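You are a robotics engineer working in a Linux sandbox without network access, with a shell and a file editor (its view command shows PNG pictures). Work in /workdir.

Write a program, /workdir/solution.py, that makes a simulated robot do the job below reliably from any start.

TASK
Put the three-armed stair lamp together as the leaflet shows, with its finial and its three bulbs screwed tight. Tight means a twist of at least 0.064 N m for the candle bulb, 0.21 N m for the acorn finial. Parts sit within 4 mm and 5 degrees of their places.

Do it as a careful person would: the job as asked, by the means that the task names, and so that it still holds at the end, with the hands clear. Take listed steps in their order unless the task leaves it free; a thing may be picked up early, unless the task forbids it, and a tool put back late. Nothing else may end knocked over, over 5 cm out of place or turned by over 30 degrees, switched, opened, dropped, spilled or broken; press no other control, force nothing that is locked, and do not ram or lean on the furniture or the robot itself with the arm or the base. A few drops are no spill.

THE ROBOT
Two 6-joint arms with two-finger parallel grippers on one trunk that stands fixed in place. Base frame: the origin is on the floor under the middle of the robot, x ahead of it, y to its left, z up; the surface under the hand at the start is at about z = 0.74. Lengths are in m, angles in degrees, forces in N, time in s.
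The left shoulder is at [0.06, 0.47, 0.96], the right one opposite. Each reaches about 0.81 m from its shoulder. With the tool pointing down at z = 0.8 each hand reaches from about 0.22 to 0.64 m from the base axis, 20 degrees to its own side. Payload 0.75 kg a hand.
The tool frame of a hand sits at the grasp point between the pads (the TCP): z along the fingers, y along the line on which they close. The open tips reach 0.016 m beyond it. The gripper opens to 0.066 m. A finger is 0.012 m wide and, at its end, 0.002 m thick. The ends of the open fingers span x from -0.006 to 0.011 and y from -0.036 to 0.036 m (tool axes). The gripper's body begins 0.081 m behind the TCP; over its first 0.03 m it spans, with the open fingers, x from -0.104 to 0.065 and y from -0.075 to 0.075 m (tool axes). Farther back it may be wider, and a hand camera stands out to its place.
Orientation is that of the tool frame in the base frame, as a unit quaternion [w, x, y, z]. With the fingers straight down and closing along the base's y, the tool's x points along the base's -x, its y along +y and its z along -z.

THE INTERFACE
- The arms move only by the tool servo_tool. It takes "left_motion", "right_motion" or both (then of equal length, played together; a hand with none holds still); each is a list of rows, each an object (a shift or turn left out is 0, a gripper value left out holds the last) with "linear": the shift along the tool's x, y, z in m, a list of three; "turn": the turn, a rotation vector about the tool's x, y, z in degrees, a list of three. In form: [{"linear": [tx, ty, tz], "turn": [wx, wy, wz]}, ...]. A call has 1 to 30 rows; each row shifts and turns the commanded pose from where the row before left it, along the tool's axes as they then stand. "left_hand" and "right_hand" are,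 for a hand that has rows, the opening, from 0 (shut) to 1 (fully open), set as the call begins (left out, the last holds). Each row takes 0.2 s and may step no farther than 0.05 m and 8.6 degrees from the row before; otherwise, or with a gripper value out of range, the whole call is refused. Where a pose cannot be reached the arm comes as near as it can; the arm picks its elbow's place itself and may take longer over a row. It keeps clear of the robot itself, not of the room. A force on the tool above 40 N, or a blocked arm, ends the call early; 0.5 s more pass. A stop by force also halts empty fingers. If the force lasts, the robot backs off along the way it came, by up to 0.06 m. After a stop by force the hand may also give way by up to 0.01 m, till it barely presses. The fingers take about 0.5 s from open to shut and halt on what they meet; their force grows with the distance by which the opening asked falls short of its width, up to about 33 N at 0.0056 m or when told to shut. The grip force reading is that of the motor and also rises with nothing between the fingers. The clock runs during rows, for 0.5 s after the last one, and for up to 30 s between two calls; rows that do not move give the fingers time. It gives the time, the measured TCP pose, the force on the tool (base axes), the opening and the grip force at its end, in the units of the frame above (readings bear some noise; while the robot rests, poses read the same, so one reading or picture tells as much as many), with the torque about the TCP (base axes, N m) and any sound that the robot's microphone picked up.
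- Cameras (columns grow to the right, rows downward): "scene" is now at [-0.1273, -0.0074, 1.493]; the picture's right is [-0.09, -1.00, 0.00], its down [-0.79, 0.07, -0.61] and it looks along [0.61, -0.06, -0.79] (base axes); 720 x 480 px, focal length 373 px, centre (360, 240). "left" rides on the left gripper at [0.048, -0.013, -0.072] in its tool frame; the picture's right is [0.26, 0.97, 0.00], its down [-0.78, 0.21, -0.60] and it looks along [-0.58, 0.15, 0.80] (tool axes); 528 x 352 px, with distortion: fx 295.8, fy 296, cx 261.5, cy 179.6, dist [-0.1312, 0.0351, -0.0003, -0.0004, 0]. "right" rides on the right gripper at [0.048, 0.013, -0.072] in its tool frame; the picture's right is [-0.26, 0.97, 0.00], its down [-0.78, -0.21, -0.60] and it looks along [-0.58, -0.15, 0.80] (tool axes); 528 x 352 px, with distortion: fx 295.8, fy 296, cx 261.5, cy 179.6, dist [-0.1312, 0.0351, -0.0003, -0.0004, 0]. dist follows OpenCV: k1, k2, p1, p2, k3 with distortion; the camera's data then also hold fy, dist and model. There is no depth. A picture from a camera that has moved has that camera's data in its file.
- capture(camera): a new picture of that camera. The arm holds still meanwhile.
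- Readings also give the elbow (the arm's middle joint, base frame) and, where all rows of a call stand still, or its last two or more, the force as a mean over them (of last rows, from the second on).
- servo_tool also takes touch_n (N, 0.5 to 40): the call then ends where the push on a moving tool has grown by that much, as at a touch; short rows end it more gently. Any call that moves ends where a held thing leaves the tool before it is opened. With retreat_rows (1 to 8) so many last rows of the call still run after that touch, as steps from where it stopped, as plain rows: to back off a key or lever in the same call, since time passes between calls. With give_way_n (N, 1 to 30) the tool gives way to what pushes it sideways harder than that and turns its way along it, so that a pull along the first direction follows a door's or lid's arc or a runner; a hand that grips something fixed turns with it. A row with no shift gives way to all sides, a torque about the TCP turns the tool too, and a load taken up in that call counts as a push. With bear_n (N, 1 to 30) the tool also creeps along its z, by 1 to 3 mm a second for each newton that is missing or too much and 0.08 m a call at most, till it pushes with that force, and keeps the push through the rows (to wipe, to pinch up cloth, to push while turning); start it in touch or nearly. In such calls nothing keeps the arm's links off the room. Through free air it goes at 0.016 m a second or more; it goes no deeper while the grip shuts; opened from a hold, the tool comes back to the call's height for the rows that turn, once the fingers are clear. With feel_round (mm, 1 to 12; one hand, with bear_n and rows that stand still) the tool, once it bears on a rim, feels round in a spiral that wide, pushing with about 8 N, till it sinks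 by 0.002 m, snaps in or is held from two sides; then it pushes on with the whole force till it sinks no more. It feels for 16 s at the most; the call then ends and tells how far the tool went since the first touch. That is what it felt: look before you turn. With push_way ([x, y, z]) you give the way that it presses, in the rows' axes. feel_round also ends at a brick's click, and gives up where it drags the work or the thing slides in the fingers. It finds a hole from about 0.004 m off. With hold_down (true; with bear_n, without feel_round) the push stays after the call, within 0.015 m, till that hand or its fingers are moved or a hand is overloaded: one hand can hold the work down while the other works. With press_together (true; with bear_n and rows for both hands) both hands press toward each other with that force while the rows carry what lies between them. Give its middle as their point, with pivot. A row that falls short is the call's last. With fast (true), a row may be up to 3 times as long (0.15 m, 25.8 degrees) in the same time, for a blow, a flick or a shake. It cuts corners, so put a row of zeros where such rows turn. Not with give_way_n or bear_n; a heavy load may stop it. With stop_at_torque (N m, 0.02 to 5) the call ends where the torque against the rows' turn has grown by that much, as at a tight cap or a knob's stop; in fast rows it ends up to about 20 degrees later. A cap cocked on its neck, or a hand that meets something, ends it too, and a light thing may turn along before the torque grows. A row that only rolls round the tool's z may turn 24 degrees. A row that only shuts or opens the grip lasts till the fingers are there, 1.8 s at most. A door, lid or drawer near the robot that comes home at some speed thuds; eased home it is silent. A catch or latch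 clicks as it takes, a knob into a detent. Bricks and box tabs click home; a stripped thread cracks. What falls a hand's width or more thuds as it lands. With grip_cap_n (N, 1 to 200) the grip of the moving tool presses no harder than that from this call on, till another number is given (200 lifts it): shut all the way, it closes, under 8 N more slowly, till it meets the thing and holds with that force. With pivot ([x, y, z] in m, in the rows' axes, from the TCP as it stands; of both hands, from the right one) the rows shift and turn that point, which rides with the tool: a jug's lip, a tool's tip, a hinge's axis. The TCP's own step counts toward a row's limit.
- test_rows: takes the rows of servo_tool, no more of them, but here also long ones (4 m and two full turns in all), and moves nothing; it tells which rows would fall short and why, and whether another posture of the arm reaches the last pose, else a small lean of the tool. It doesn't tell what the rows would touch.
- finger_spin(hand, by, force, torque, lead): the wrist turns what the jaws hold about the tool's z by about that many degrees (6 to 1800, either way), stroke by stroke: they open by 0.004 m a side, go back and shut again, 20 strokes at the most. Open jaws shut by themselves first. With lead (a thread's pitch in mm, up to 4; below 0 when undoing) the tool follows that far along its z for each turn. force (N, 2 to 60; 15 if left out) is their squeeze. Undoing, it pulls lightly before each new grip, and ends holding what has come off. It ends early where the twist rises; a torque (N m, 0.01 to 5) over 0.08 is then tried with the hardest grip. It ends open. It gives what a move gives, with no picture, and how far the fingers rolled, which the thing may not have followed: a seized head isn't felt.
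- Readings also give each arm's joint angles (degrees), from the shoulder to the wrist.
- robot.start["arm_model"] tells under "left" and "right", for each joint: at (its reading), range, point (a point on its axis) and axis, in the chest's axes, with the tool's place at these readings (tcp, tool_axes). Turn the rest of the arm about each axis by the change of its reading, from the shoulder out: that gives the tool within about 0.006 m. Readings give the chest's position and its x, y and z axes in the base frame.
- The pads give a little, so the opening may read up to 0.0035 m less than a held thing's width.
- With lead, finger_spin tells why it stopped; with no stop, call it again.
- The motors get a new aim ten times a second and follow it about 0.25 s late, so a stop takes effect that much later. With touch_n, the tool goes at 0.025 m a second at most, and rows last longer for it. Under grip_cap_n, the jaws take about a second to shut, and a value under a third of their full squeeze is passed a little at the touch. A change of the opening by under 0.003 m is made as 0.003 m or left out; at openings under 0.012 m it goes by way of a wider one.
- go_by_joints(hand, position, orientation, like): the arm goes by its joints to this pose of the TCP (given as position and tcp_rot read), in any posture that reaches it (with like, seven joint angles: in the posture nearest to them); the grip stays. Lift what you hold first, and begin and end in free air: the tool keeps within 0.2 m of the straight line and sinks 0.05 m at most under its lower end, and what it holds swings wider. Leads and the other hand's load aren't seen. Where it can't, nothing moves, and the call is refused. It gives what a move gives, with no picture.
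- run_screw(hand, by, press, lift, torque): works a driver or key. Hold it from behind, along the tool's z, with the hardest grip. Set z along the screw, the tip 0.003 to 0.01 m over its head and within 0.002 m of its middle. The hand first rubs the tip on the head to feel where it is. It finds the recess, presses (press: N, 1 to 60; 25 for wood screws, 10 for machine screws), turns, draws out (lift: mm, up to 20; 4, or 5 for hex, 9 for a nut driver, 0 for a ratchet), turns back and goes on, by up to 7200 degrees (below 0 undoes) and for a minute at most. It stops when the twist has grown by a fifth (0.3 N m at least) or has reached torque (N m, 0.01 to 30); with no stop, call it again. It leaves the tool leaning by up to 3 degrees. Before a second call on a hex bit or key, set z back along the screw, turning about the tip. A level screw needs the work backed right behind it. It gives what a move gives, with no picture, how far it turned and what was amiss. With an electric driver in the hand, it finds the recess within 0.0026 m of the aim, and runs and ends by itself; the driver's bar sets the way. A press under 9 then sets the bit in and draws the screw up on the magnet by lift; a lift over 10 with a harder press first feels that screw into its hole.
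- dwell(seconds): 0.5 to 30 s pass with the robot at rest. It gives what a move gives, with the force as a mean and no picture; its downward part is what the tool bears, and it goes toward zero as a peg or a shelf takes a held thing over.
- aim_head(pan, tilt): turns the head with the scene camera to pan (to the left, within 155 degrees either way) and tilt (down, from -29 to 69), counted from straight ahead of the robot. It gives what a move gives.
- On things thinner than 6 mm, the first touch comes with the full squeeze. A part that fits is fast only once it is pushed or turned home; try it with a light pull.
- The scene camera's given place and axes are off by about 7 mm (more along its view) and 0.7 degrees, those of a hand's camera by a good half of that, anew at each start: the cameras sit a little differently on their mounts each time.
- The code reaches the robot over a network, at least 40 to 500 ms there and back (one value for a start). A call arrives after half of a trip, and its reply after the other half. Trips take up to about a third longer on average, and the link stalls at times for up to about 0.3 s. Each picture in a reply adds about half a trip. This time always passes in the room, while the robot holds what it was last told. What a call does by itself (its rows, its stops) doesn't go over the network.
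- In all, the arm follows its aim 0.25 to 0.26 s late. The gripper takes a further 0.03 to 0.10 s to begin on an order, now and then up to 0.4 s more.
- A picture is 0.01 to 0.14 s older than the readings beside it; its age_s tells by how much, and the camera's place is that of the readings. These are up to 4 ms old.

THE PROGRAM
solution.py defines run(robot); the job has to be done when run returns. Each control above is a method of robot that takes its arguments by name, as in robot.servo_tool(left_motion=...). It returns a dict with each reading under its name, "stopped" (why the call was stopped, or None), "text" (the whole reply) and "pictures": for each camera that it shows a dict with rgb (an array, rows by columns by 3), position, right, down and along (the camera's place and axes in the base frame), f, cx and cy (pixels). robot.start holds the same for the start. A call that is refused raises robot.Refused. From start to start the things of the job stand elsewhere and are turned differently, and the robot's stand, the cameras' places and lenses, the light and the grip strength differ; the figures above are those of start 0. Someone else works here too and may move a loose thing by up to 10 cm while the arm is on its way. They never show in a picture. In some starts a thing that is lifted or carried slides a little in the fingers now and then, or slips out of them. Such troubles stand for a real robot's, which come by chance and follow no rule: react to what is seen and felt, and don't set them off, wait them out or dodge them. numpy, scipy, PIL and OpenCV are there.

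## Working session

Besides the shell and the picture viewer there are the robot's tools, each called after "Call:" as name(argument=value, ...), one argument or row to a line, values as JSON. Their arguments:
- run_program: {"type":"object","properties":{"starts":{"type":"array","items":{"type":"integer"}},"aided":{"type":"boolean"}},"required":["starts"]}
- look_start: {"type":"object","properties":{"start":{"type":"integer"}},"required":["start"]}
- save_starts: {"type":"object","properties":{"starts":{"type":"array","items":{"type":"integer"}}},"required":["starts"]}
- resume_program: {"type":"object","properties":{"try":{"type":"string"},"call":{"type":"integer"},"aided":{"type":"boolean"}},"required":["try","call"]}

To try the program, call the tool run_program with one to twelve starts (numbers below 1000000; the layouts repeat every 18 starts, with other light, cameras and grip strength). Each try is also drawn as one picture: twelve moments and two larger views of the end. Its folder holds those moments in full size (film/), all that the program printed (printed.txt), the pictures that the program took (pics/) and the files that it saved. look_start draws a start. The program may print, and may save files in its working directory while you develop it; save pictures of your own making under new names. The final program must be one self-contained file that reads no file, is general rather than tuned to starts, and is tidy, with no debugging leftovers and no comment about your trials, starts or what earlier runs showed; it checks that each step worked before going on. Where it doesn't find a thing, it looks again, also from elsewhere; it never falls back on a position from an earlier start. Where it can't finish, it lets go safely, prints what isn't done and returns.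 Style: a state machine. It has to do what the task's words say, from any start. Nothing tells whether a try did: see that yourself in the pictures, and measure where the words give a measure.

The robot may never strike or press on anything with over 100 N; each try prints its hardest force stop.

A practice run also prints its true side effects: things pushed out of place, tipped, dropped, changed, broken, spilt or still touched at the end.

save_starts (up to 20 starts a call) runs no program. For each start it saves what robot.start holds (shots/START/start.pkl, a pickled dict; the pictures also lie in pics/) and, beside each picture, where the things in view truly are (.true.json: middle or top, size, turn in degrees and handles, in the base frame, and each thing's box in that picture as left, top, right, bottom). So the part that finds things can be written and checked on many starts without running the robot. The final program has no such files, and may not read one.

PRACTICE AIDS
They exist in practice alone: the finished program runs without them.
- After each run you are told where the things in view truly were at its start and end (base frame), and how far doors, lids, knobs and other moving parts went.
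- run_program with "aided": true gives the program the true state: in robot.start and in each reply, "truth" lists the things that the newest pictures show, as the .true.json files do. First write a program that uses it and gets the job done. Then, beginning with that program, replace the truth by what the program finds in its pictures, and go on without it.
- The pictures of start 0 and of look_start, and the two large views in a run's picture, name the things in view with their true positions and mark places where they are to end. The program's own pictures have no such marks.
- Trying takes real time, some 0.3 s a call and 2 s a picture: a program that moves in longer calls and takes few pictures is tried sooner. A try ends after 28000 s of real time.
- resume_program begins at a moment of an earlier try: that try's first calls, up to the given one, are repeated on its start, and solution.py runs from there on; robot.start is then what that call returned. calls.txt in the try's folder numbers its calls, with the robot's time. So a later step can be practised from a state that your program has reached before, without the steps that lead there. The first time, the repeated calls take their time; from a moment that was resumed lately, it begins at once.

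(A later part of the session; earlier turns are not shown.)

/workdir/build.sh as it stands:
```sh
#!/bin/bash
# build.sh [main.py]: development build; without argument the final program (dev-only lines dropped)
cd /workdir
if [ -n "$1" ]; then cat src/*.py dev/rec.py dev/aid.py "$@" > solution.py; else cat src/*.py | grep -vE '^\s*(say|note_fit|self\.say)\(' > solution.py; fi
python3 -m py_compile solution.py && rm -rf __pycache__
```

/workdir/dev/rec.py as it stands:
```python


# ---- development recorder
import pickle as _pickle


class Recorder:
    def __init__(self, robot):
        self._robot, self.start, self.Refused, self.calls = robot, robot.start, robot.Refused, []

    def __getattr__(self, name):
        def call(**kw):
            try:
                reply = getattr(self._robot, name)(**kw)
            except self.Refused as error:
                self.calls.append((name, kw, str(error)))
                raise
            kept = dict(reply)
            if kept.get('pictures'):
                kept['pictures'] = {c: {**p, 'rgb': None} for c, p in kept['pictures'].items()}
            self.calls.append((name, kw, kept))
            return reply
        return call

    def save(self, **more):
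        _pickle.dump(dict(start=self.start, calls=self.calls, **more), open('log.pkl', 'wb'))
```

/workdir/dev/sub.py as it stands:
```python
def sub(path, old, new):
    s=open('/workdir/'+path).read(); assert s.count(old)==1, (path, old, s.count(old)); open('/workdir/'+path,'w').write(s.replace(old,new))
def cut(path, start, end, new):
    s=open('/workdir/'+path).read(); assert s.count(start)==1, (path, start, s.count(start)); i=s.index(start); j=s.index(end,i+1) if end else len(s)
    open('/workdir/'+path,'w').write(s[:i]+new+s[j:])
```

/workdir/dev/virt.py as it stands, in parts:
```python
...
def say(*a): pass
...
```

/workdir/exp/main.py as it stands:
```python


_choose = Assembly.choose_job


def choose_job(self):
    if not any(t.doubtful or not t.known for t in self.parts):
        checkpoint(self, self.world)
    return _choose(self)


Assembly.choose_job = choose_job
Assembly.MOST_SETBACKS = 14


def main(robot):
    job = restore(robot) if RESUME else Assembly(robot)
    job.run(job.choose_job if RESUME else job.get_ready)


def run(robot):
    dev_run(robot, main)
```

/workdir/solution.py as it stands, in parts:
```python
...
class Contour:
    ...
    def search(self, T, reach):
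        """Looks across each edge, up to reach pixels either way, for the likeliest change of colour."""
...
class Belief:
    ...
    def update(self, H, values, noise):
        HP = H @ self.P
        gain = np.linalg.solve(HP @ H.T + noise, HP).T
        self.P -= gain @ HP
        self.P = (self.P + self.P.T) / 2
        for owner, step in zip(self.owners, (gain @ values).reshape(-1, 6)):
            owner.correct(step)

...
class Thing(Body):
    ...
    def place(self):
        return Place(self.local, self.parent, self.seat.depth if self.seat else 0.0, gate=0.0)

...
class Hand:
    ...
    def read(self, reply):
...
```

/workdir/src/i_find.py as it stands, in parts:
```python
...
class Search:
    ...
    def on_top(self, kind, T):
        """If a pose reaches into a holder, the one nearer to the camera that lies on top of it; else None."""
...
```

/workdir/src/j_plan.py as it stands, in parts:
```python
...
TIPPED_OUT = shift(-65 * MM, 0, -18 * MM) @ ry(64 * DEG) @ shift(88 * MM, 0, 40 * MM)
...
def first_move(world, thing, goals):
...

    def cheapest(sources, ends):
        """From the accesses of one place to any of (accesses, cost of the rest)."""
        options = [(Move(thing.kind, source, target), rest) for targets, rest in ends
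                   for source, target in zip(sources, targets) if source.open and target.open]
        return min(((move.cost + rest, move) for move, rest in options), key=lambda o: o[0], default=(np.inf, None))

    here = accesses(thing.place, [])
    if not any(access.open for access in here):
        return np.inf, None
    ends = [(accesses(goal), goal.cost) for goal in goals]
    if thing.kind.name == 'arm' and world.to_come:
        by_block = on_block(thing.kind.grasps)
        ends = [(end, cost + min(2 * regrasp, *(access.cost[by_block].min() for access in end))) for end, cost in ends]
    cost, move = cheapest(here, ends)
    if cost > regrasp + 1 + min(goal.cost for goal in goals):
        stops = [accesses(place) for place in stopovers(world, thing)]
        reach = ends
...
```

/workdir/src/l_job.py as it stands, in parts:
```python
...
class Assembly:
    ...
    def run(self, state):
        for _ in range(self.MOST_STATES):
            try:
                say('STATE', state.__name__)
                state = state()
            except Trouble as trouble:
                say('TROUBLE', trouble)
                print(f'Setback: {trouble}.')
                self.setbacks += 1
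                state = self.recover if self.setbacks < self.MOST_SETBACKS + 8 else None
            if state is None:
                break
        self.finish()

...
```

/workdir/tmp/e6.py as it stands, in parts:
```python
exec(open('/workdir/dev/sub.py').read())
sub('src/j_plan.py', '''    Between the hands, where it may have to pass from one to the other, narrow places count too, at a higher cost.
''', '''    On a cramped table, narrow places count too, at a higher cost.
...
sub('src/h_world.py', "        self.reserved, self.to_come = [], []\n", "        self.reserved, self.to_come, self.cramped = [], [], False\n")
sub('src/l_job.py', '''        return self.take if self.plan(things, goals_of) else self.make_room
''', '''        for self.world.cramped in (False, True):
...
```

View /workdir/tmp/a.png

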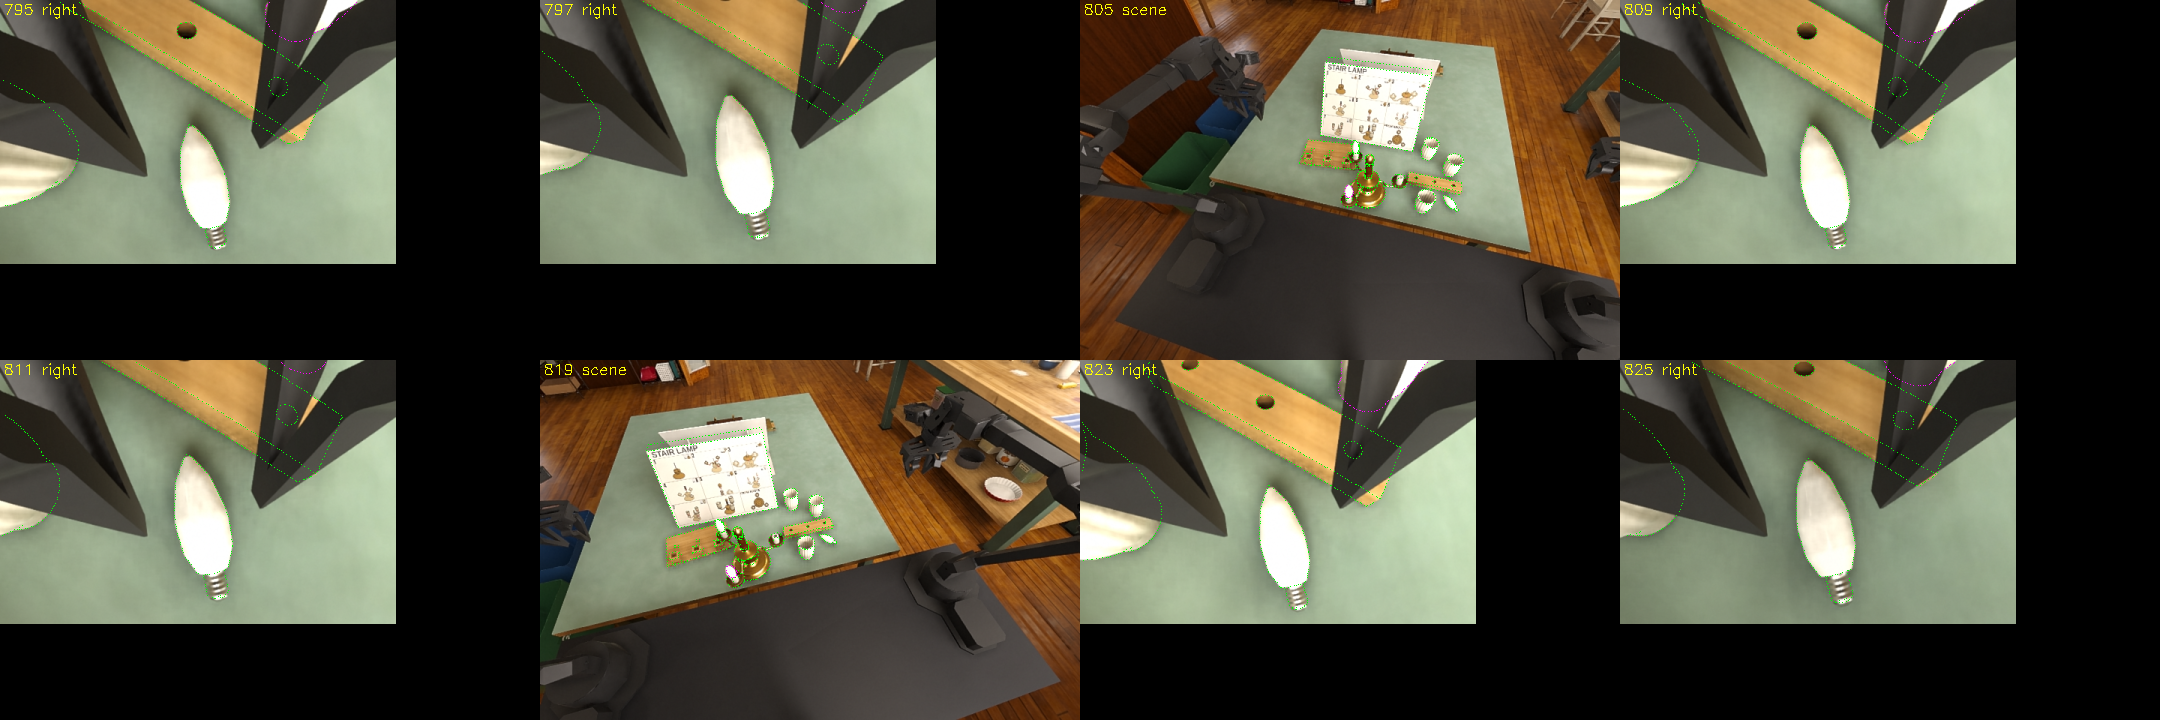

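```bash
cd /workdir; sed -n 1,75p src/g_hand.py
```

```text
# ---------------------------------------------------------------- the hands

STIFFNESS = np.array([1.5, 5.5, 4.0, 1.2, 2.0, 0.25]) / DEG
FREE_TORQUE = np.array([1.0, 1.7, 2.0, 0.45, 1.6, 0.3])
PARKED = np.array([5, -25, 115, 0, 80, 0]) * DEG
STILL = {'linear': [0.0, 0.0, 0.0]}


def outreach(q):
    """How far the upper arm, the forearm and the hand each stand out level, away from the shoulder."""
    slope = q[1] + q[2]
    hand = np.sin(slope) * np.cos(q[4]) + np.cos(slope) * np.sin(q[4]) * np.cos(q[3])
    return UPPER_ARM * np.sin(q[1]) + ELBOW_OFFSET * np.cos(q[1]), FOREARM * np.sin(slope), WRIST_TO_TCP * hand


def usual_sag(q):
    """How far each joint hangs beyond its aim under the arm's weight."""
    upper, fore, hand = outreach(q)
    return np.array([0, 4 * upper + 1.1 * fore + 0.9 * hand, 2.2 * fore + 0.6 * hand, 0, 1.5 * hand, 0]) * DEG


def friction(q):
    """How far each joint trails its aim before it moves; for the shoulder, that grows with the arm's reach."""
    return np.array([0.25, 1.5 * max(sum(outreach(q)[:2]), 0.25), 0.43, 0.12, 0.1, 0.25]) * DEG


def finger_section(z):
    """The limits x0, x1, y0, y1 of the finger on the +y side at depth z, y counted from its pad (mm)."""
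    return np.array([-1.7, 8.2, -0.26, 1.32]) + (16 - z) / 56 * np.array([-19.4, 11.6, 5.16, 23.28])


def finger_balls():
    balls = [(x, 16, z, 14) for x in (-10, 5, 20) for z in (-53, -69)]
    for z in (15.2, 12, 8, 3, -3, -10, -18, -27, -38):
        x0, x1, y0, y1 = finger_section(z)
        r = (y1 - y0) / 2
        balls += [(x, y0 + r, z, r) for x in np.linspace(x0 + 0.8 * r, x1 - 0.8 * r, 3)]
    return np.array(balls) * MM


FINGER_BALLS = finger_balls()
BODY_BALLS = MM * np.array([(x, y, -96, 17) for x in (-9, 9) for y in range(-66, 67, 22)]
                           + [(x, y, z, 19) for x in (-92, -68) for y in (-10, 10) for z in (-114, -138)]
                           + [(53, -13, -85, 19), (53, 13, -85, 19), (33, 0, -100, 20), (-40, 0, -125, 22),
                              (0, 0, -130, 33), (0, 0, -165, 33), (0, 0, -200, 38)])


def gripper_balls(opening):
    """Balls (x, y, z, radius) that cover the gripper, in the tool frame."""
    finger = FINGER_BALLS + (0, opening / 2, 0, 0)
    return np.vstack([BODY_BALLS, finger, finger * (1, -1, 1, 1)])


def limb_balls(frames):
    """Centres of seven balls along the forearm, from the elbow on, and of five along the upper arm."""
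    return np.concatenate([apply(frames[2], np.outer(np.linspace(0, 0.26, 7), UP)),
                           apply(frames[1], np.outer(np.linspace(0.05, 0.3, 5), UP))], -2)


LIMB_RADII = np.r_[[0.04] * 5, [0.032] * 2, [0.045] * 5]


class Hand:
    """One arm: its readings, the errors in them, and the aim that its motors hold."""

    def __init__(self, belief, call, start, name):
        self.name, self.call = name, call
        self.side = 1 if name == 'left' else -1
        self.base = Body(belief, np.eye(4))
        self.base.loosen(0.15, 2, shift(*shoulder(self.side)))
        self.offset = Angles(belief, (1.2, 1.5, 1.5, 3, 3, 3))
        self.play = Angles(belief, (0.08, 0.08, 0.1, 0.15, 0.15, 0.15))
        self.q = None
```

```bash
cd /workdir; ./build.sh; cat > dev/lint.py <<'EOF'
import ast,re,collections,builtins
src=open('/workdir/solution.py').read(); tree=ast.parse(src); lines=src.split('\n')
print('lines',len(lines),'long',[i+1 for i,l in enumerate(lines) if len(l)>120],'trailing',[i+1 for i,l in enumerate(lines) if l!=l.rstrip()])
loads=collections.Counter(); attrs=collections.Counter(); stores=collections.defaultdict(list); astores=collections.defaultdict(list)
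for n in ast.walk(tree):
    if isinstance(n,ast.Name): (loads.update([n.id]) if isinstance(n.ctx,ast.Load) else stores[n.id].append(n.lineno))
    if isinstance(n,ast.Attribute): (attrs.update([n.attr]) if isinstance(n.ctx,ast.Load) else astores[n.attr].append(n.lineno))
defs={n.name for n in ast.walk(tree) if isinstance(n,(ast.FunctionDef,ast.ClassDef))}
print('unused defs',[d for d in defs if not loads[d] and not attrs[d] and not d.startswith('__')])
print('unused names',[s for s in stores if not loads[s] and not attrs[s] and s!='_'])
print('unused attrs',[s for s in astores if not attrs[s]])
imps=[a.asname or a.name for n in ast.walk(tree) if isinstance(n,(ast.Import,ast.ImportFrom)) for a in n.names]
print('imports',imps,'unused',[i for i in imps if not loads[i]])
args={a.arg for n in ast.walk(tree) if isinstance(n,ast.arguments) for a in n.args+n.kwonlyargs+[x for x in(n.vararg,n.kwarg) if x]}
exc={n.name for n in ast.walk(tree) if isinstance(n,ast.ExceptHandler)}
print('undefined',[l for l in loads if l not in stores and l not in defs and l not in imps and l not in args and l not in exc and not hasattr(builtins,l)])
print('undefined self attrs',sorted({n.attr for n in ast.walk(tree) if isinstance(n,ast.Attribute) and isinstance(n.value,ast.Name) and n.value.id=='self' and n.attr not in astores and n.attr not in defs and n.attr not in stores}))
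for f in ast.walk(tree):
    if isinstance(f,ast.FunctionDef):
        L={n.id for n in ast.walk(f) if isinstance(n,ast.Name) and isinstance(n.ctx,ast.Load)}
        S={n.id for n in ast.walk(f) if isinstance(n,ast.Name) and isinstance(n.ctx,ast.Store)}|{a.arg for a in f.args.args}
        u=S-L-{'_','self'}
        if u: print('unused local',f.name,f.lineno,u)
print([ (i+1,l.strip()[:80]) for i,l in enumerate(lines) if re.search(r'say\(|truth|print\(|open\(|pickle|TODO|debug|trial|\brun \d|start \d',l)])
EOF
python3 dev/lint.py; sed -n 1,40p solution.py
```

```text
lines 3104 long [] trailing []
unused defs []
unused names []
unused attrs []
imports ['cv2', 'np', 'ndimage', 'ConvexHull', 'Rotation'] unused []
undefined []
undefined self attrs []
[(1852, 'trials = [(T, False, 0) for T in guesses + likely + [place.T for place in places'), (1853, 'trials += [(self.on_top(kind, T), True, 0) for T in guesses]'), (1854, 'trials += [(place.T @ TIPPED_OUT, True, 0.25) for place in places if place.snug]'), (1855, 'fits = [(quality + bonus, fit) for T, propped, bonus in trials'), (2821, "print(f'Setback: {trouble}.')"), (3096, "print(f'Setback: {trouble}.')"), (3098, "print('Not done: ' + ', '.join(undone) + '.' if undone else 'The lamp is togethe")]
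"""Puts the three-armed stair lamp together.

The shapes of the parts are fitted to the edges in the pictures. One Kalman filter holds what is known of the things,
the cameras and the errors in the arms' readings. The job itself is the state machine Assembly at the end of this
file: it finds the parts, slides the foot to where both hands reach it, and sets in and fastens the arms, the hub
cover, the column, the finial, the bulbs and the shades. Each step is checked; after a setback it looks anew.
"""
import cv2
import numpy as np
from scipy import ndimage
from scipy.spatial import ConvexHull
from scipy.spatial.transform import Rotation

cv2.setNumThreads(1)

MM = 0.001
DEG = np.pi / 180
TABLE_Z = 0.74
UP = np.array([0.0, 0.0, 1.0])


class Trouble(Exception):
    """A step did not go as planned."""


class Refusal(Trouble):
    """The robot would not do as asked; nothing has moved."""


# ---------------------------------------------------------------- poses

def unit(v):
    v = np.asarray(v, float)
    return v / np.maximum(np.linalg.norm(v, axis=-1, keepdims=True), 1e-12)


def norm(v):
    return float(np.linalg.norm(v))
```

```bash
cd /workdir; sed -n 75,280p src/g_hand.py; cat src/i_find.py
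```

```text
        self.q = None
        self.read(start)
        self.given_mount = inv(links(self.side, self.q)[-1]) @ from_picture(start['pictures'][name])
        self.camera = Body(belief, self.given_mount, self)
        self.camera.loosen(0.35, 3.5, self.camera.T)
        self.fingers = Body(belief, np.eye(4), self)
        self.sag, self.slack, self.aim = usual_sag(self.q), np.zeros(6), self.q - usual_sag(self.q)
        self.load, self.has_bumped = None, False

    # -- where it is

    def read(self, reply):
        self.opening = reply[self.name + '_grip_width']
        self.take_reading(np.delete(reply[self.name + '_joint angles'], 2) * DEG, 0.03 * DEG,
                          from_reading(reply[self.name + '_position'], reply[self.name + '_tcp_rot']))
        force = np.array(reply[self.name + '_contact_force'])
        moment = reply[self.name + '_moment'] + np.cross(reply[self.name + '_position'], force)
        self.twist = -links(self.side, self.q)[-1][:3, 2] @ reply[self.name + '_moment']
        self.effort = np.abs(joint_twists(self.side, self.q).T @ np.r_[moment, force] / FREE_TORQUE).max()

    def read_picture(self, picture):
        self.take_reading(self.q, 0.3 * DEG, from_picture(picture) @ inv(self.given_mount))

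    def take_reading(self, q, roughly, T):
        """Joint angles that agree best with the rounded angles q and the tool pose T."""
        F = links(self.side, q)[-1]
        scale = np.r_[[0.03 * DEG] * 3, [0.05 * MM] * 3]
        rows = np.vstack([adjoint(inv(F)) @ joint_twists(self.side, q) / scale[:, None], np.eye(6) / roughly])
        q = q + np.linalg.lstsq(rows, np.r_[untwist(inv(F) @ T) / scale, np.zeros(6)], rcond=None)[0]
        if self.q is not None:
            self.play.fade(np.exp(-norm((q - self.q) * (1, 1, 1, 0.5, 0.5, 0.3)) / (30 * DEG)))
        self.q = q

    def frames(self, q):
        return [self.base.T @ f for f in links(self.side, q + self.offset.value + self.play.value)]

    @property
    def T(self):
        return self.frames(self.q)[-1]

    def jacobian(self):
        J = self.base.jacobian()
        joints = adjoint(self.base.T) @ joint_twists(self.side, self.q + self.offset.value + self.play.value)
        J[:, self.offset.slot] = J[:, self.play.slot] = joints
        return J

    def postures(self, T):
        """The joint readings at which the tool truly has these poses."""
        return postures(self.side, inv(self.base.T) @ T) - self.offset.value - self.play.value

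    def posture_near(self, T, q):
        return nearest(self.postures(T), q)

    def balls(self):
        frames, gripper = self.frames(self.q), gripper_balls(self.opening)
        return np.vstack([apply(frames[-1], gripper[:, :3]), limb_balls(frames)]), np.r_[gripper[:, 3], LIMB_RADII]

    # -- moving

    @property
    def rest(self):
        """The posture in which the arm would stand if it touched nothing."""
        return self.aim + self.sag - self.slack

    def lead(self, q):
        """The aim that takes the joints to a posture against their sag and friction."""
        return q - self.sag + np.clip(self.slack + 40 * (q - self.rest), -friction(q), friction(q))

    def note_aim(self, aim):
        self.slack = np.clip(self.slack + aim - self.aim, -friction(aim), friction(aim))
        self.aim = aim

    def learn_sag(self):
        usual = usual_sag(self.q)
        self.sag = np.clip(self.q + self.slack - self.aim, usual - 3 * DEG, usual + 3 * DEG)

    def arrive_freely(self):
        """After a move through free air the joints should bear no more than their friction."""
        if self.effort > 2.2:
            self.has_bumped = True
            raise Trouble(f'the {self.name} hand has run into something')
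        self.learn_sag()

    def lose_aim(self):
        """After a stop the robot aims at where it stands."""
        self.slack, self.aim = np.zeros(6), self.q

    def jump(self, q):
        """Goes by the joints to a posture, through free air. The joints may swing past their aims and stick there."""
        self.sag = usual_sag(q)
        aim = self.lead(q)
        T = links(self.side, aim)[-1]
        try:
            reply = self.call('go_by_joints', hand=self.name, position=T[:3, 3].tolist(),
                              orientation=np.roll(Rotation.from_matrix(T[:3, :3]).as_quat(), 1).tolist(),
                              like=np.insert(aim / DEG, 2, 0).tolist())
            self.note_aim(aim)
        except Refusal:
            reply = self.send(self.rows_to(aim, 1 + int(np.abs(aim - self.aim).sum() / (4 * DEG))) + [STILL])
        if reply['stopped'] or np.abs(self.q - q).max() > 6 * DEG:
            self.lose_aim()
            raise Trouble(f'the {self.name} arm did not get where it was sent: {reply["stopped"]}')
        self.slack = np.clip(self.aim + self.sag - self.q, -1.5 * friction(q), 1.5 * friction(q))
        self.arrive_freely()

    def row_to(self, aim):
        step = inv(links(self.side, self.aim)[-1]) @ links(self.side, aim)[-1]
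        self.note_aim(aim)
        return {'linear': step[:3, 3].round(7).tolist(), 'turn': (log(step[:3, :3]) / DEG).round(4).tolist()}

    def rows_to(self, aim, least=1):
        """Rows that take the aim there in even steps, each within the limits of a row."""
        distance, angle = gap(links(self.side, self.aim)[-1], links(self.side, aim)[-1])
        count = max(least, 1 + int(max(distance / (45 * MM), angle / (8 * DEG))))
        return [self.row_to(step) for step in np.linspace(self.aim, aim, count + 1)[1:]]

    def send(self, rows, **more):
        for first in range(0, len(rows), 30):
            try:
                reply = self.call('servo_tool', **{self.name + '_motion': rows[first:first + 30]}, **more)
                if reply['stopped']:
                    raise Trouble(f'the {self.name} hand was stopped: {reply["stopped"]}')
            except Trouble:
                self.lose_aim()
                raise
        return reply

    def give(self, point, force):
        """How far the joints have to be aimed beyond their posture for a point of the tool to push with a force."""
        return np.r_[np.cross(apply(self.T, point), force), force] @ joint_twists(self.side, self.q) / STIFFNESS

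    def follow(self, poses, free=True, gives=0):
        """Takes the tool through poses that lie a row apart."""
        path = [self.rest]
        for T in poses:
            path.append(self.posture_near(T, path[-1]))
        if np.isnan(path).any() or np.abs(np.diff(path, axis=0)).max() > 25 * DEG:
            raise Trouble(f'the {self.name} arm cannot follow that path')
        self.send([row for q in np.array(path[1:]) + gives for row in self.rows_to(self.lead(q))] + [STILL])
        if free:
            self.arrive_freely()

    def glide(self, goal, pace=20 * MM, free=True, point=(0, 0, 0)):
        """Turns the tool to a pose while a point of it goes along a straight line, at most pace per row."""
        start, goal = self.frames(self.rest)[-1] @ shift(*point), goal @ shift(*point)
        distance, angle = gap(start, goal)
        count = int(max(np.ceil(distance / pace), np.ceil(angle / min(5 * DEG, pace / 0.12)), 1))
        self.follow([blend(start, goal, (k + 1) / count) @ inv(shift(*point)) for k in range(count)], free)

    def slide(self, point, path, free=True):
        """Takes a point of the tool through nearby places without turning the aim, which would unsettle the wrist."""
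        rows = []
        for goal in path:
            aimed, here = links(self.side, self.aim)[-1], apply(self.frames(self.rest)[-1], point)
            per_shift = np.linalg.solve(joint_twists(self.side, self.aim), np.eye(6)[:, 3:])
            moves = (adjoint(shift(*-here)) @ joint_twists(self.side, self.rest + self.offset.value))[3:]
            d, most = np.zeros(3), friction(self.aim)
            for _ in range(200):
                wanted = self.slack + per_shift @ d
                turn = wanted - np.clip(wanted, -most, most)
                d = np.clip(d + 0.4 * (goal - here - moves @ turn), -26 * MM, 26 * MM)
            aim = nearest(postures(self.side, moved(aimed, d)), self.aim)
            if np.isnan(aim).any():
                break
            rows.append(self.row_to(aim))
        self.send(rows + [STILL, STILL])
        if len(rows) < len(path):
            raise Trouble(f'the {self.name} arm is at the end of its reach')
        if free:
            self.arrive_freely()

    def slide_to(self, point, goal, pace=4 * MM, free=True):
        here = apply(self.frames(self.rest)[-1], point)
        self.slide(point, np.linspace(here, goal, 2 + int(norm(goal - here) / pace))[1:], free)

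    @property
    def unrolled(self):
        """The clockwise roll that takes the last joint to the middle of its range."""
        return self.side * self.aim[5]

    def roll(self, angle, sink=0.0, pace=23 * DEG, **more):
        """Turns the tool about its own axis, clockwise as seen from the wrist, while it sinks along it."""
        count, rows = 1 + int(abs(angle) / pace), []
        for _ in range(count):
            T = links(self.side, self.aim)[-1] @ shift(z=sink / count) @ rz(angle / count)
            rows.append(self.row_to(nearest(postures(self.side, T), self.aim)))
        self.send(rows + [STILL], **more)

    def settle(self, goal, point=(0, 0, 0), within=0.6 * MM, tries=5):
        """Brings the tool to a pose, judged at a point of it."""
        for attempt in range(tries):
            off = apply(goal, point) - apply(self.T, point)
            if gap(self.T, goal)[1] > 1.0 * DEG * (1 + attempt / 4) or norm(off) > 6 * MM:
                self.glide(goal, 8 * MM)
            elif norm(off * (1, 1, 0.6)) > within:
                self.slide_to(point, apply(goal, point))

    def relax(self):
        """Takes the strain out of an arm that presses on something."""
        self.send(self.rows_to(self.q - self.sag, 3))
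        self.slack = np.zeros(6)

    def set_opening(self, opening, squeeze=5):
        """Opens the fingers so wide, or, given 0, shuts them with so many newtons."""
        part = float(np.clip(opening / FULL_OPENING, 0, 1))
        self.send([STILL] * (3 if part else 7), **{self.name + '_hand': part}, grip_cap_n=200 if part else squeeze)


# ---------------------------------------------------------------- finding things

class Search:
    """Finds things in one view by trying their rests all over the table."""

    def __init__(self, world, view, but=()):
        self.world, self.view = world, view
        self.evidence = view.share - np.float32(0.45)
        self.evidence[..., WHITE] *= np.clip((view.signal[..., 0] - 0.45) / 0.3, 0.1, 1)  # a shade is dark inside
        self.evidence[(view.robot_depth < 9) | ~world.table_in(view)] = 0
        self.evidence[[0, -1]] = self.evidence[:, [0, -1]] = 0
        for thing in world.known(but):
            self.explain(thing)

    def explain(self, thing):
        """What a known thing covers speaks for no other; only holders and the leaflet leave room before them."""
        kind = thing.kind
        covered = np.any([self.view.covered_by(apply(thing.T, piece), 4 if kind.name == 'leaflet' else 1)[0]
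                          for piece in kind.shape.pieces], 0)
        if kind.material == WOOD:
            self.evidence[covered, BRASS] -= 0.6 * np.maximum(self.evidence[covered, WOOD], 0)
        self.evidence[covered, slice(None) if kind.is_part else kind.material] = -0.05

    def colour_score(self, kind, poses, offsets=np.zeros((1, 3))):
        """For each pose and each shift of it, how well the colours under the shape suit it."""
        points = apply(poses, kind.probes)[:, None] + offsets[:, None]
        return self.evidence[(*self.view.cells(self.view.pixels(points)), kind.probe_material)] @ kind.probe_weight

    def guesses(self, kind, centre, radius, count):
        """The poses, unlike each other, that suit the colours best."""
        step = np.clip(kind.shape.radius / 16, 2.5 * MM, 8 * MM)
        grid = np.mgrid[0.15:0.9:step, -0.8:0.8:step, 0:1].reshape(3, -1).T
        in_reach = np.hypot(grid[:, 0] - shoulder(1)[0], np.abs(grid[:, 1]) - shoulder(1)[1]) < 0.76
        grid = grid[(np.linalg.norm(grid[:, :2] - centre[:2], axis=1) < radius) & (in_reach | (not kind.is_part))]
        promising = cv2.dilate(np.ascontiguousarray(self.evidence[..., kind.material]), np.ones((3, 3))) > 0.05
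        poses, scores = [], []
        for rest in kind.rests:
            mark = apply(rest, kind.mark)
            heights = (10 * MM, 40 * MM, 70 * MM) if kind.name == 'shade' else (mark[2],)
            spots = grid[np.any([promising[self.view.cells(self.view.pixels(grid + (TABLE_Z + z) * UP))]
                                 for z in heights], 0)]
            for yaw in kind.yaws(rest) if len(spots) else ():
                T = shift(z=TABLE_Z) @ rz(yaw) @ shift(*-mark[:2]) @ rest
                score = self.colour_score(kind, T[None], spots)[0]
                for k in np.argsort(-score)[:200]:
                    poses.append(moved(T, spots[k]))
                    scores.append(score[k] + 0.1 * (len(kind.yaws(rest)) == 1))
        if not poses:
            return []
        poses, scores, chosen = np.array(poses), np.array(scores), []
        ends = kind.shape.radius * np.vstack([np.zeros(3), np.eye(3)[2 if kind.is_round else 0:]])
        ends = apply(poses, kind.shape.centre + ends)
        while len(chosen) < count and scores.max() > 0.03:
            best = np.argmax(scores)
            chosen.append(poses[best])
            scores[np.linalg.norm(ends - ends[best], axis=2).max(1) < min(0.6 * kind.shape.radius, 0.025)] = -1
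        return chosen

    def quality(self, kind, fit):
        """How well a fit is borne out by edges, by the colours inside it and by those around it; at most about 1."""
        if fit is None or fit.edges < Fit.LEAST_EDGES:
            return 0.0
        inside = self.colour_score(kind, fit.T[None])[0, 0]
        contrast = fit.contour.outline_score(fit.T, np.zeros((1, 6)), 2)[0]
        return 0.5 * fit.support + min(0.6 * inside, 3 * inside - 0.2) + 0.3 * contrast - 0.003 * fit.surprise

    def fit(self, thing, T, propped=False):
        """The quality and the fit for a thing that rests near a pose, on the table or, less surely, on a holder."""
        kind, world, into, J = thing.kind, self.world, adjoint(inv(T)), self.view.camera.jacobian()
        error = kind.rest_error(kind.yaw_step / DEG / 2, 3, propped)
        root = into @ adjoint(shift(*apply(T, kind.shape.centre))) * error
        spread = root @ root.T + into @ J @ world.belief.P @ J.T @ into.T
        others = world.in_front_of(self.view, thing, T)
        fit = best_fit(self.view, kind.shape, T, spread, others, kind.is_round, world.rng)
        if fit:
            fit.propped = propped
        return self.quality(kind, fit) - 0.05 * propped, fit

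    def on_top(self, kind, T):
        """If a pose reaches into a holder, the one nearer to the camera that lies on top of it; else None."""
        holders = [(thing.shape, thing.T) for thing in self.world.known() if thing.kind.material == WOOD]
        ray = self.view.T[:3, 3] - apply(T, kind.shape.centre)
        poses = np.array([moved(T, lift * ray / ray[2]) for lift in np.arange(0, 40, 3) * MM])
        points = apply(poses, kind.shape.skin[:250])
        first = np.argmax(self.world.gaps(points, np.zeros(points.shape[1]), holders, 5 * MM) > -3 * MM)
        return poses[first] if first and kind.is_round else None

    def best(self, thing, centre=np.zeros(2), radius=9.0, count=8):
        """The quality and the fit of the likeliest pose for a thing.

        An arm may also lean from a pocket to the table. It gets a bonus then, for it hardly shows against the foot.
        """
        kind, world = thing.kind, self.world
        places = [place for place in free_places(world, thing) if norm(place.T[:2, 3] - centre[:2]) < radius]
        likely = [thing.T] * bool(norm(thing.T[:2, 3] - centre[:2]) < radius and thing.T[2, 3] > TABLE_Z - 5 * MM)
        mirages = [spot for name, spot in world.mirages if name == kind.name and self.view.camera is world.eye]
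        guesses = self.guesses(kind, centre, radius, count)
        trials = [(T, False, 0) for T in guesses + likely + [place.T for place in places]]
        trials += [(self.on_top(kind, T), True, 0) for T in guesses]
        trials += [(place.T @ TIPPED_OUT, True, 0.25) for place in places if place.snug]
        fits = [(quality + bonus, fit) for T, propped, bonus in trials
                if T is not None and all(norm(apply(T, kind.shape.centre) - spot) > 0.025 for spot in mirages)
                for quality, fit in [self.fit(thing, T, propped)]]
        return max(fits, key=lambda pair: pair[0], default=(0.0, None))

    def revise(self, thing):
        """Adopts another way of lying for a thing if this view clearly speaks for it; tells whether it did."""
        kept, (quality, fit) = self.fit(thing, thing.T)[0], self.best(thing, thing.middle, 0.04, 5)
        say('revise', thing.kind.name, kept, quality, fit and fit.T[:3, 2] @ thing.T[:3, 2])
        if quality < max(kept + 0.08, 0.55) or fit.T[:3, 2] @ thing.T[:3, 2] > 0.9:
            return False
        self.adopt(thing, fit)
        return True

    def has_sunk(self, thing):
        """Adopts the place in the lamp over which a part stood, if it is seen there; tells whether it did."""
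        for place in free_places(self.world, thing):
            if place.in_lamp and norm(place.error(thing)[:2]) < 25 * MM and place.error(thing)[2] > -15 * MM:
                thing.seat = place
                thing.take_seat(shift(z=thing.kind.thread / 2))
                thing.loosen(0, thing.kind.thread / MM / 2 * UP, thing.T)
                return bool(self.world.measure(self.view, thing, True))
        return False

    def find(self, thing, least, centre=np.zeros(2), radius=9.0):
        """Adopts the likeliest pose for a thing, if its quality is at least so high."""
        quality, fit = self.best(thing, centre, radius)
        say('find', thing.kind.name, self.world.things.index(thing), quality, fit and fit.propped, fit and apply(fit.T, thing.shape.centre) / MM)
        if quality > least:
            self.adopt(thing, fit)
        return thing.known

    def adopt(self, thing, fit):
        """Takes it that a thing lies as fitted; a foot keeps its turn as far as the fit leaves that open."""
        before = thing.T
        thing.put(fit.guess)
        error = thing.kind.rest_error(20, 20, fit.propped)
        thing.loosen(error[:3] / DEG, error[3:] / MM, thing.level_frame)
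        thing.known, thing.checked, thing.done, thing.misses, thing.seat = True, False, False, 0, None
        self.world.learn(self.view, thing, fit)
        if thing.kind.name == 'foot':
            thing.local = min((thing.local @ T for T in SLOTS), key=lambda T: gap(T, before)[1])
            if any(cover.in_lamp for cover in self.world.all('cover')):
                thing.put(pose(before[:3, :3], thing.T[:3, 3]))
                thing.loosen(4 * UP, 3 - 2 * UP, thing.T)
        self.explain(thing)
```

```bash
cd /workdir; cat > tmp/e.py <<'EOF'
exec(open('dev/sub.py').read())
sub('src/j_plan.py','''    if not any(access.open for access in here):
        return np.inf, None''','''    if not goals or not any(access.open for access in here):
        return np.inf, None''')
sub('src/l_job.py','''            except Trouble as trouble:
                say('TROUBLE', trouble)''','''            except (Trouble, ValueError) as trouble:  # a fit or a plan that has no solution is a setback as well
                say('TROUBLE', trouble)''')
sub('src/i_find.py','''        trials = [(T, False, 0) for T in guesses + likely + [place.T for place in places]]
        trials += [(self.on_top(kind, T), True, 0) for T in guesses]
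        trials += [(place.T @ TIPPED_OUT, True, 0.25) for place in places if place.snug]
        fits = [(quality + bonus, fit) for T, propped, bonus in trials''','''        poses = [(T, False, 0) for T in guesses + likely + [place.T for place in places]]
        poses += [(self.on_top(kind, T), True, 0) for T in guesses]
        poses += [(place.T @ TIPPED_OUT, True, 0.25) for place in places if place.snug]
        fits = [(quality + bonus, fit) for T, propped, bonus in poses''')
EOF
python3 tmp/e.py; ./build.sh; python3 dev/lint.py; python3 dev/virt.py 3 | cut -c1-250; cp solution.py tmp/final_a.py; md5sum solution.py
```

```text
lines 3104 long [] trailing []
unused defs []
unused names []
unused attrs []
imports ['cv2', 'np', 'ndimage', 'ConvexHull', 'Rotation'] unused []
undefined []
undefined self attrs []
[(2821, "print(f'Setback: {trouble}.')"), (3096, "print(f'Setback: {trouble}.')"), (3098, "print('Not done: ' + ', '.join(undone) + '.' if undone else 'The lamp is togethe")]
3 covr30:0+1>(54,-20) foor30:0+0>(36,9) arml25:0+1 arml25:1+1 arml20:1+3 covr30:1+0 coll0:0+0 finr52:1+1 bulr-75:1+4 bulr90:1+1>(57,-18) bulr-52:2+1 bulr90:1+1>(57,-18) bulr-52:2+1 shar-38:1+1 shar-15:0+0 shal45:2+6 16s
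6f51b535d18fc42d2fba4e5325774d24  solution.py
```

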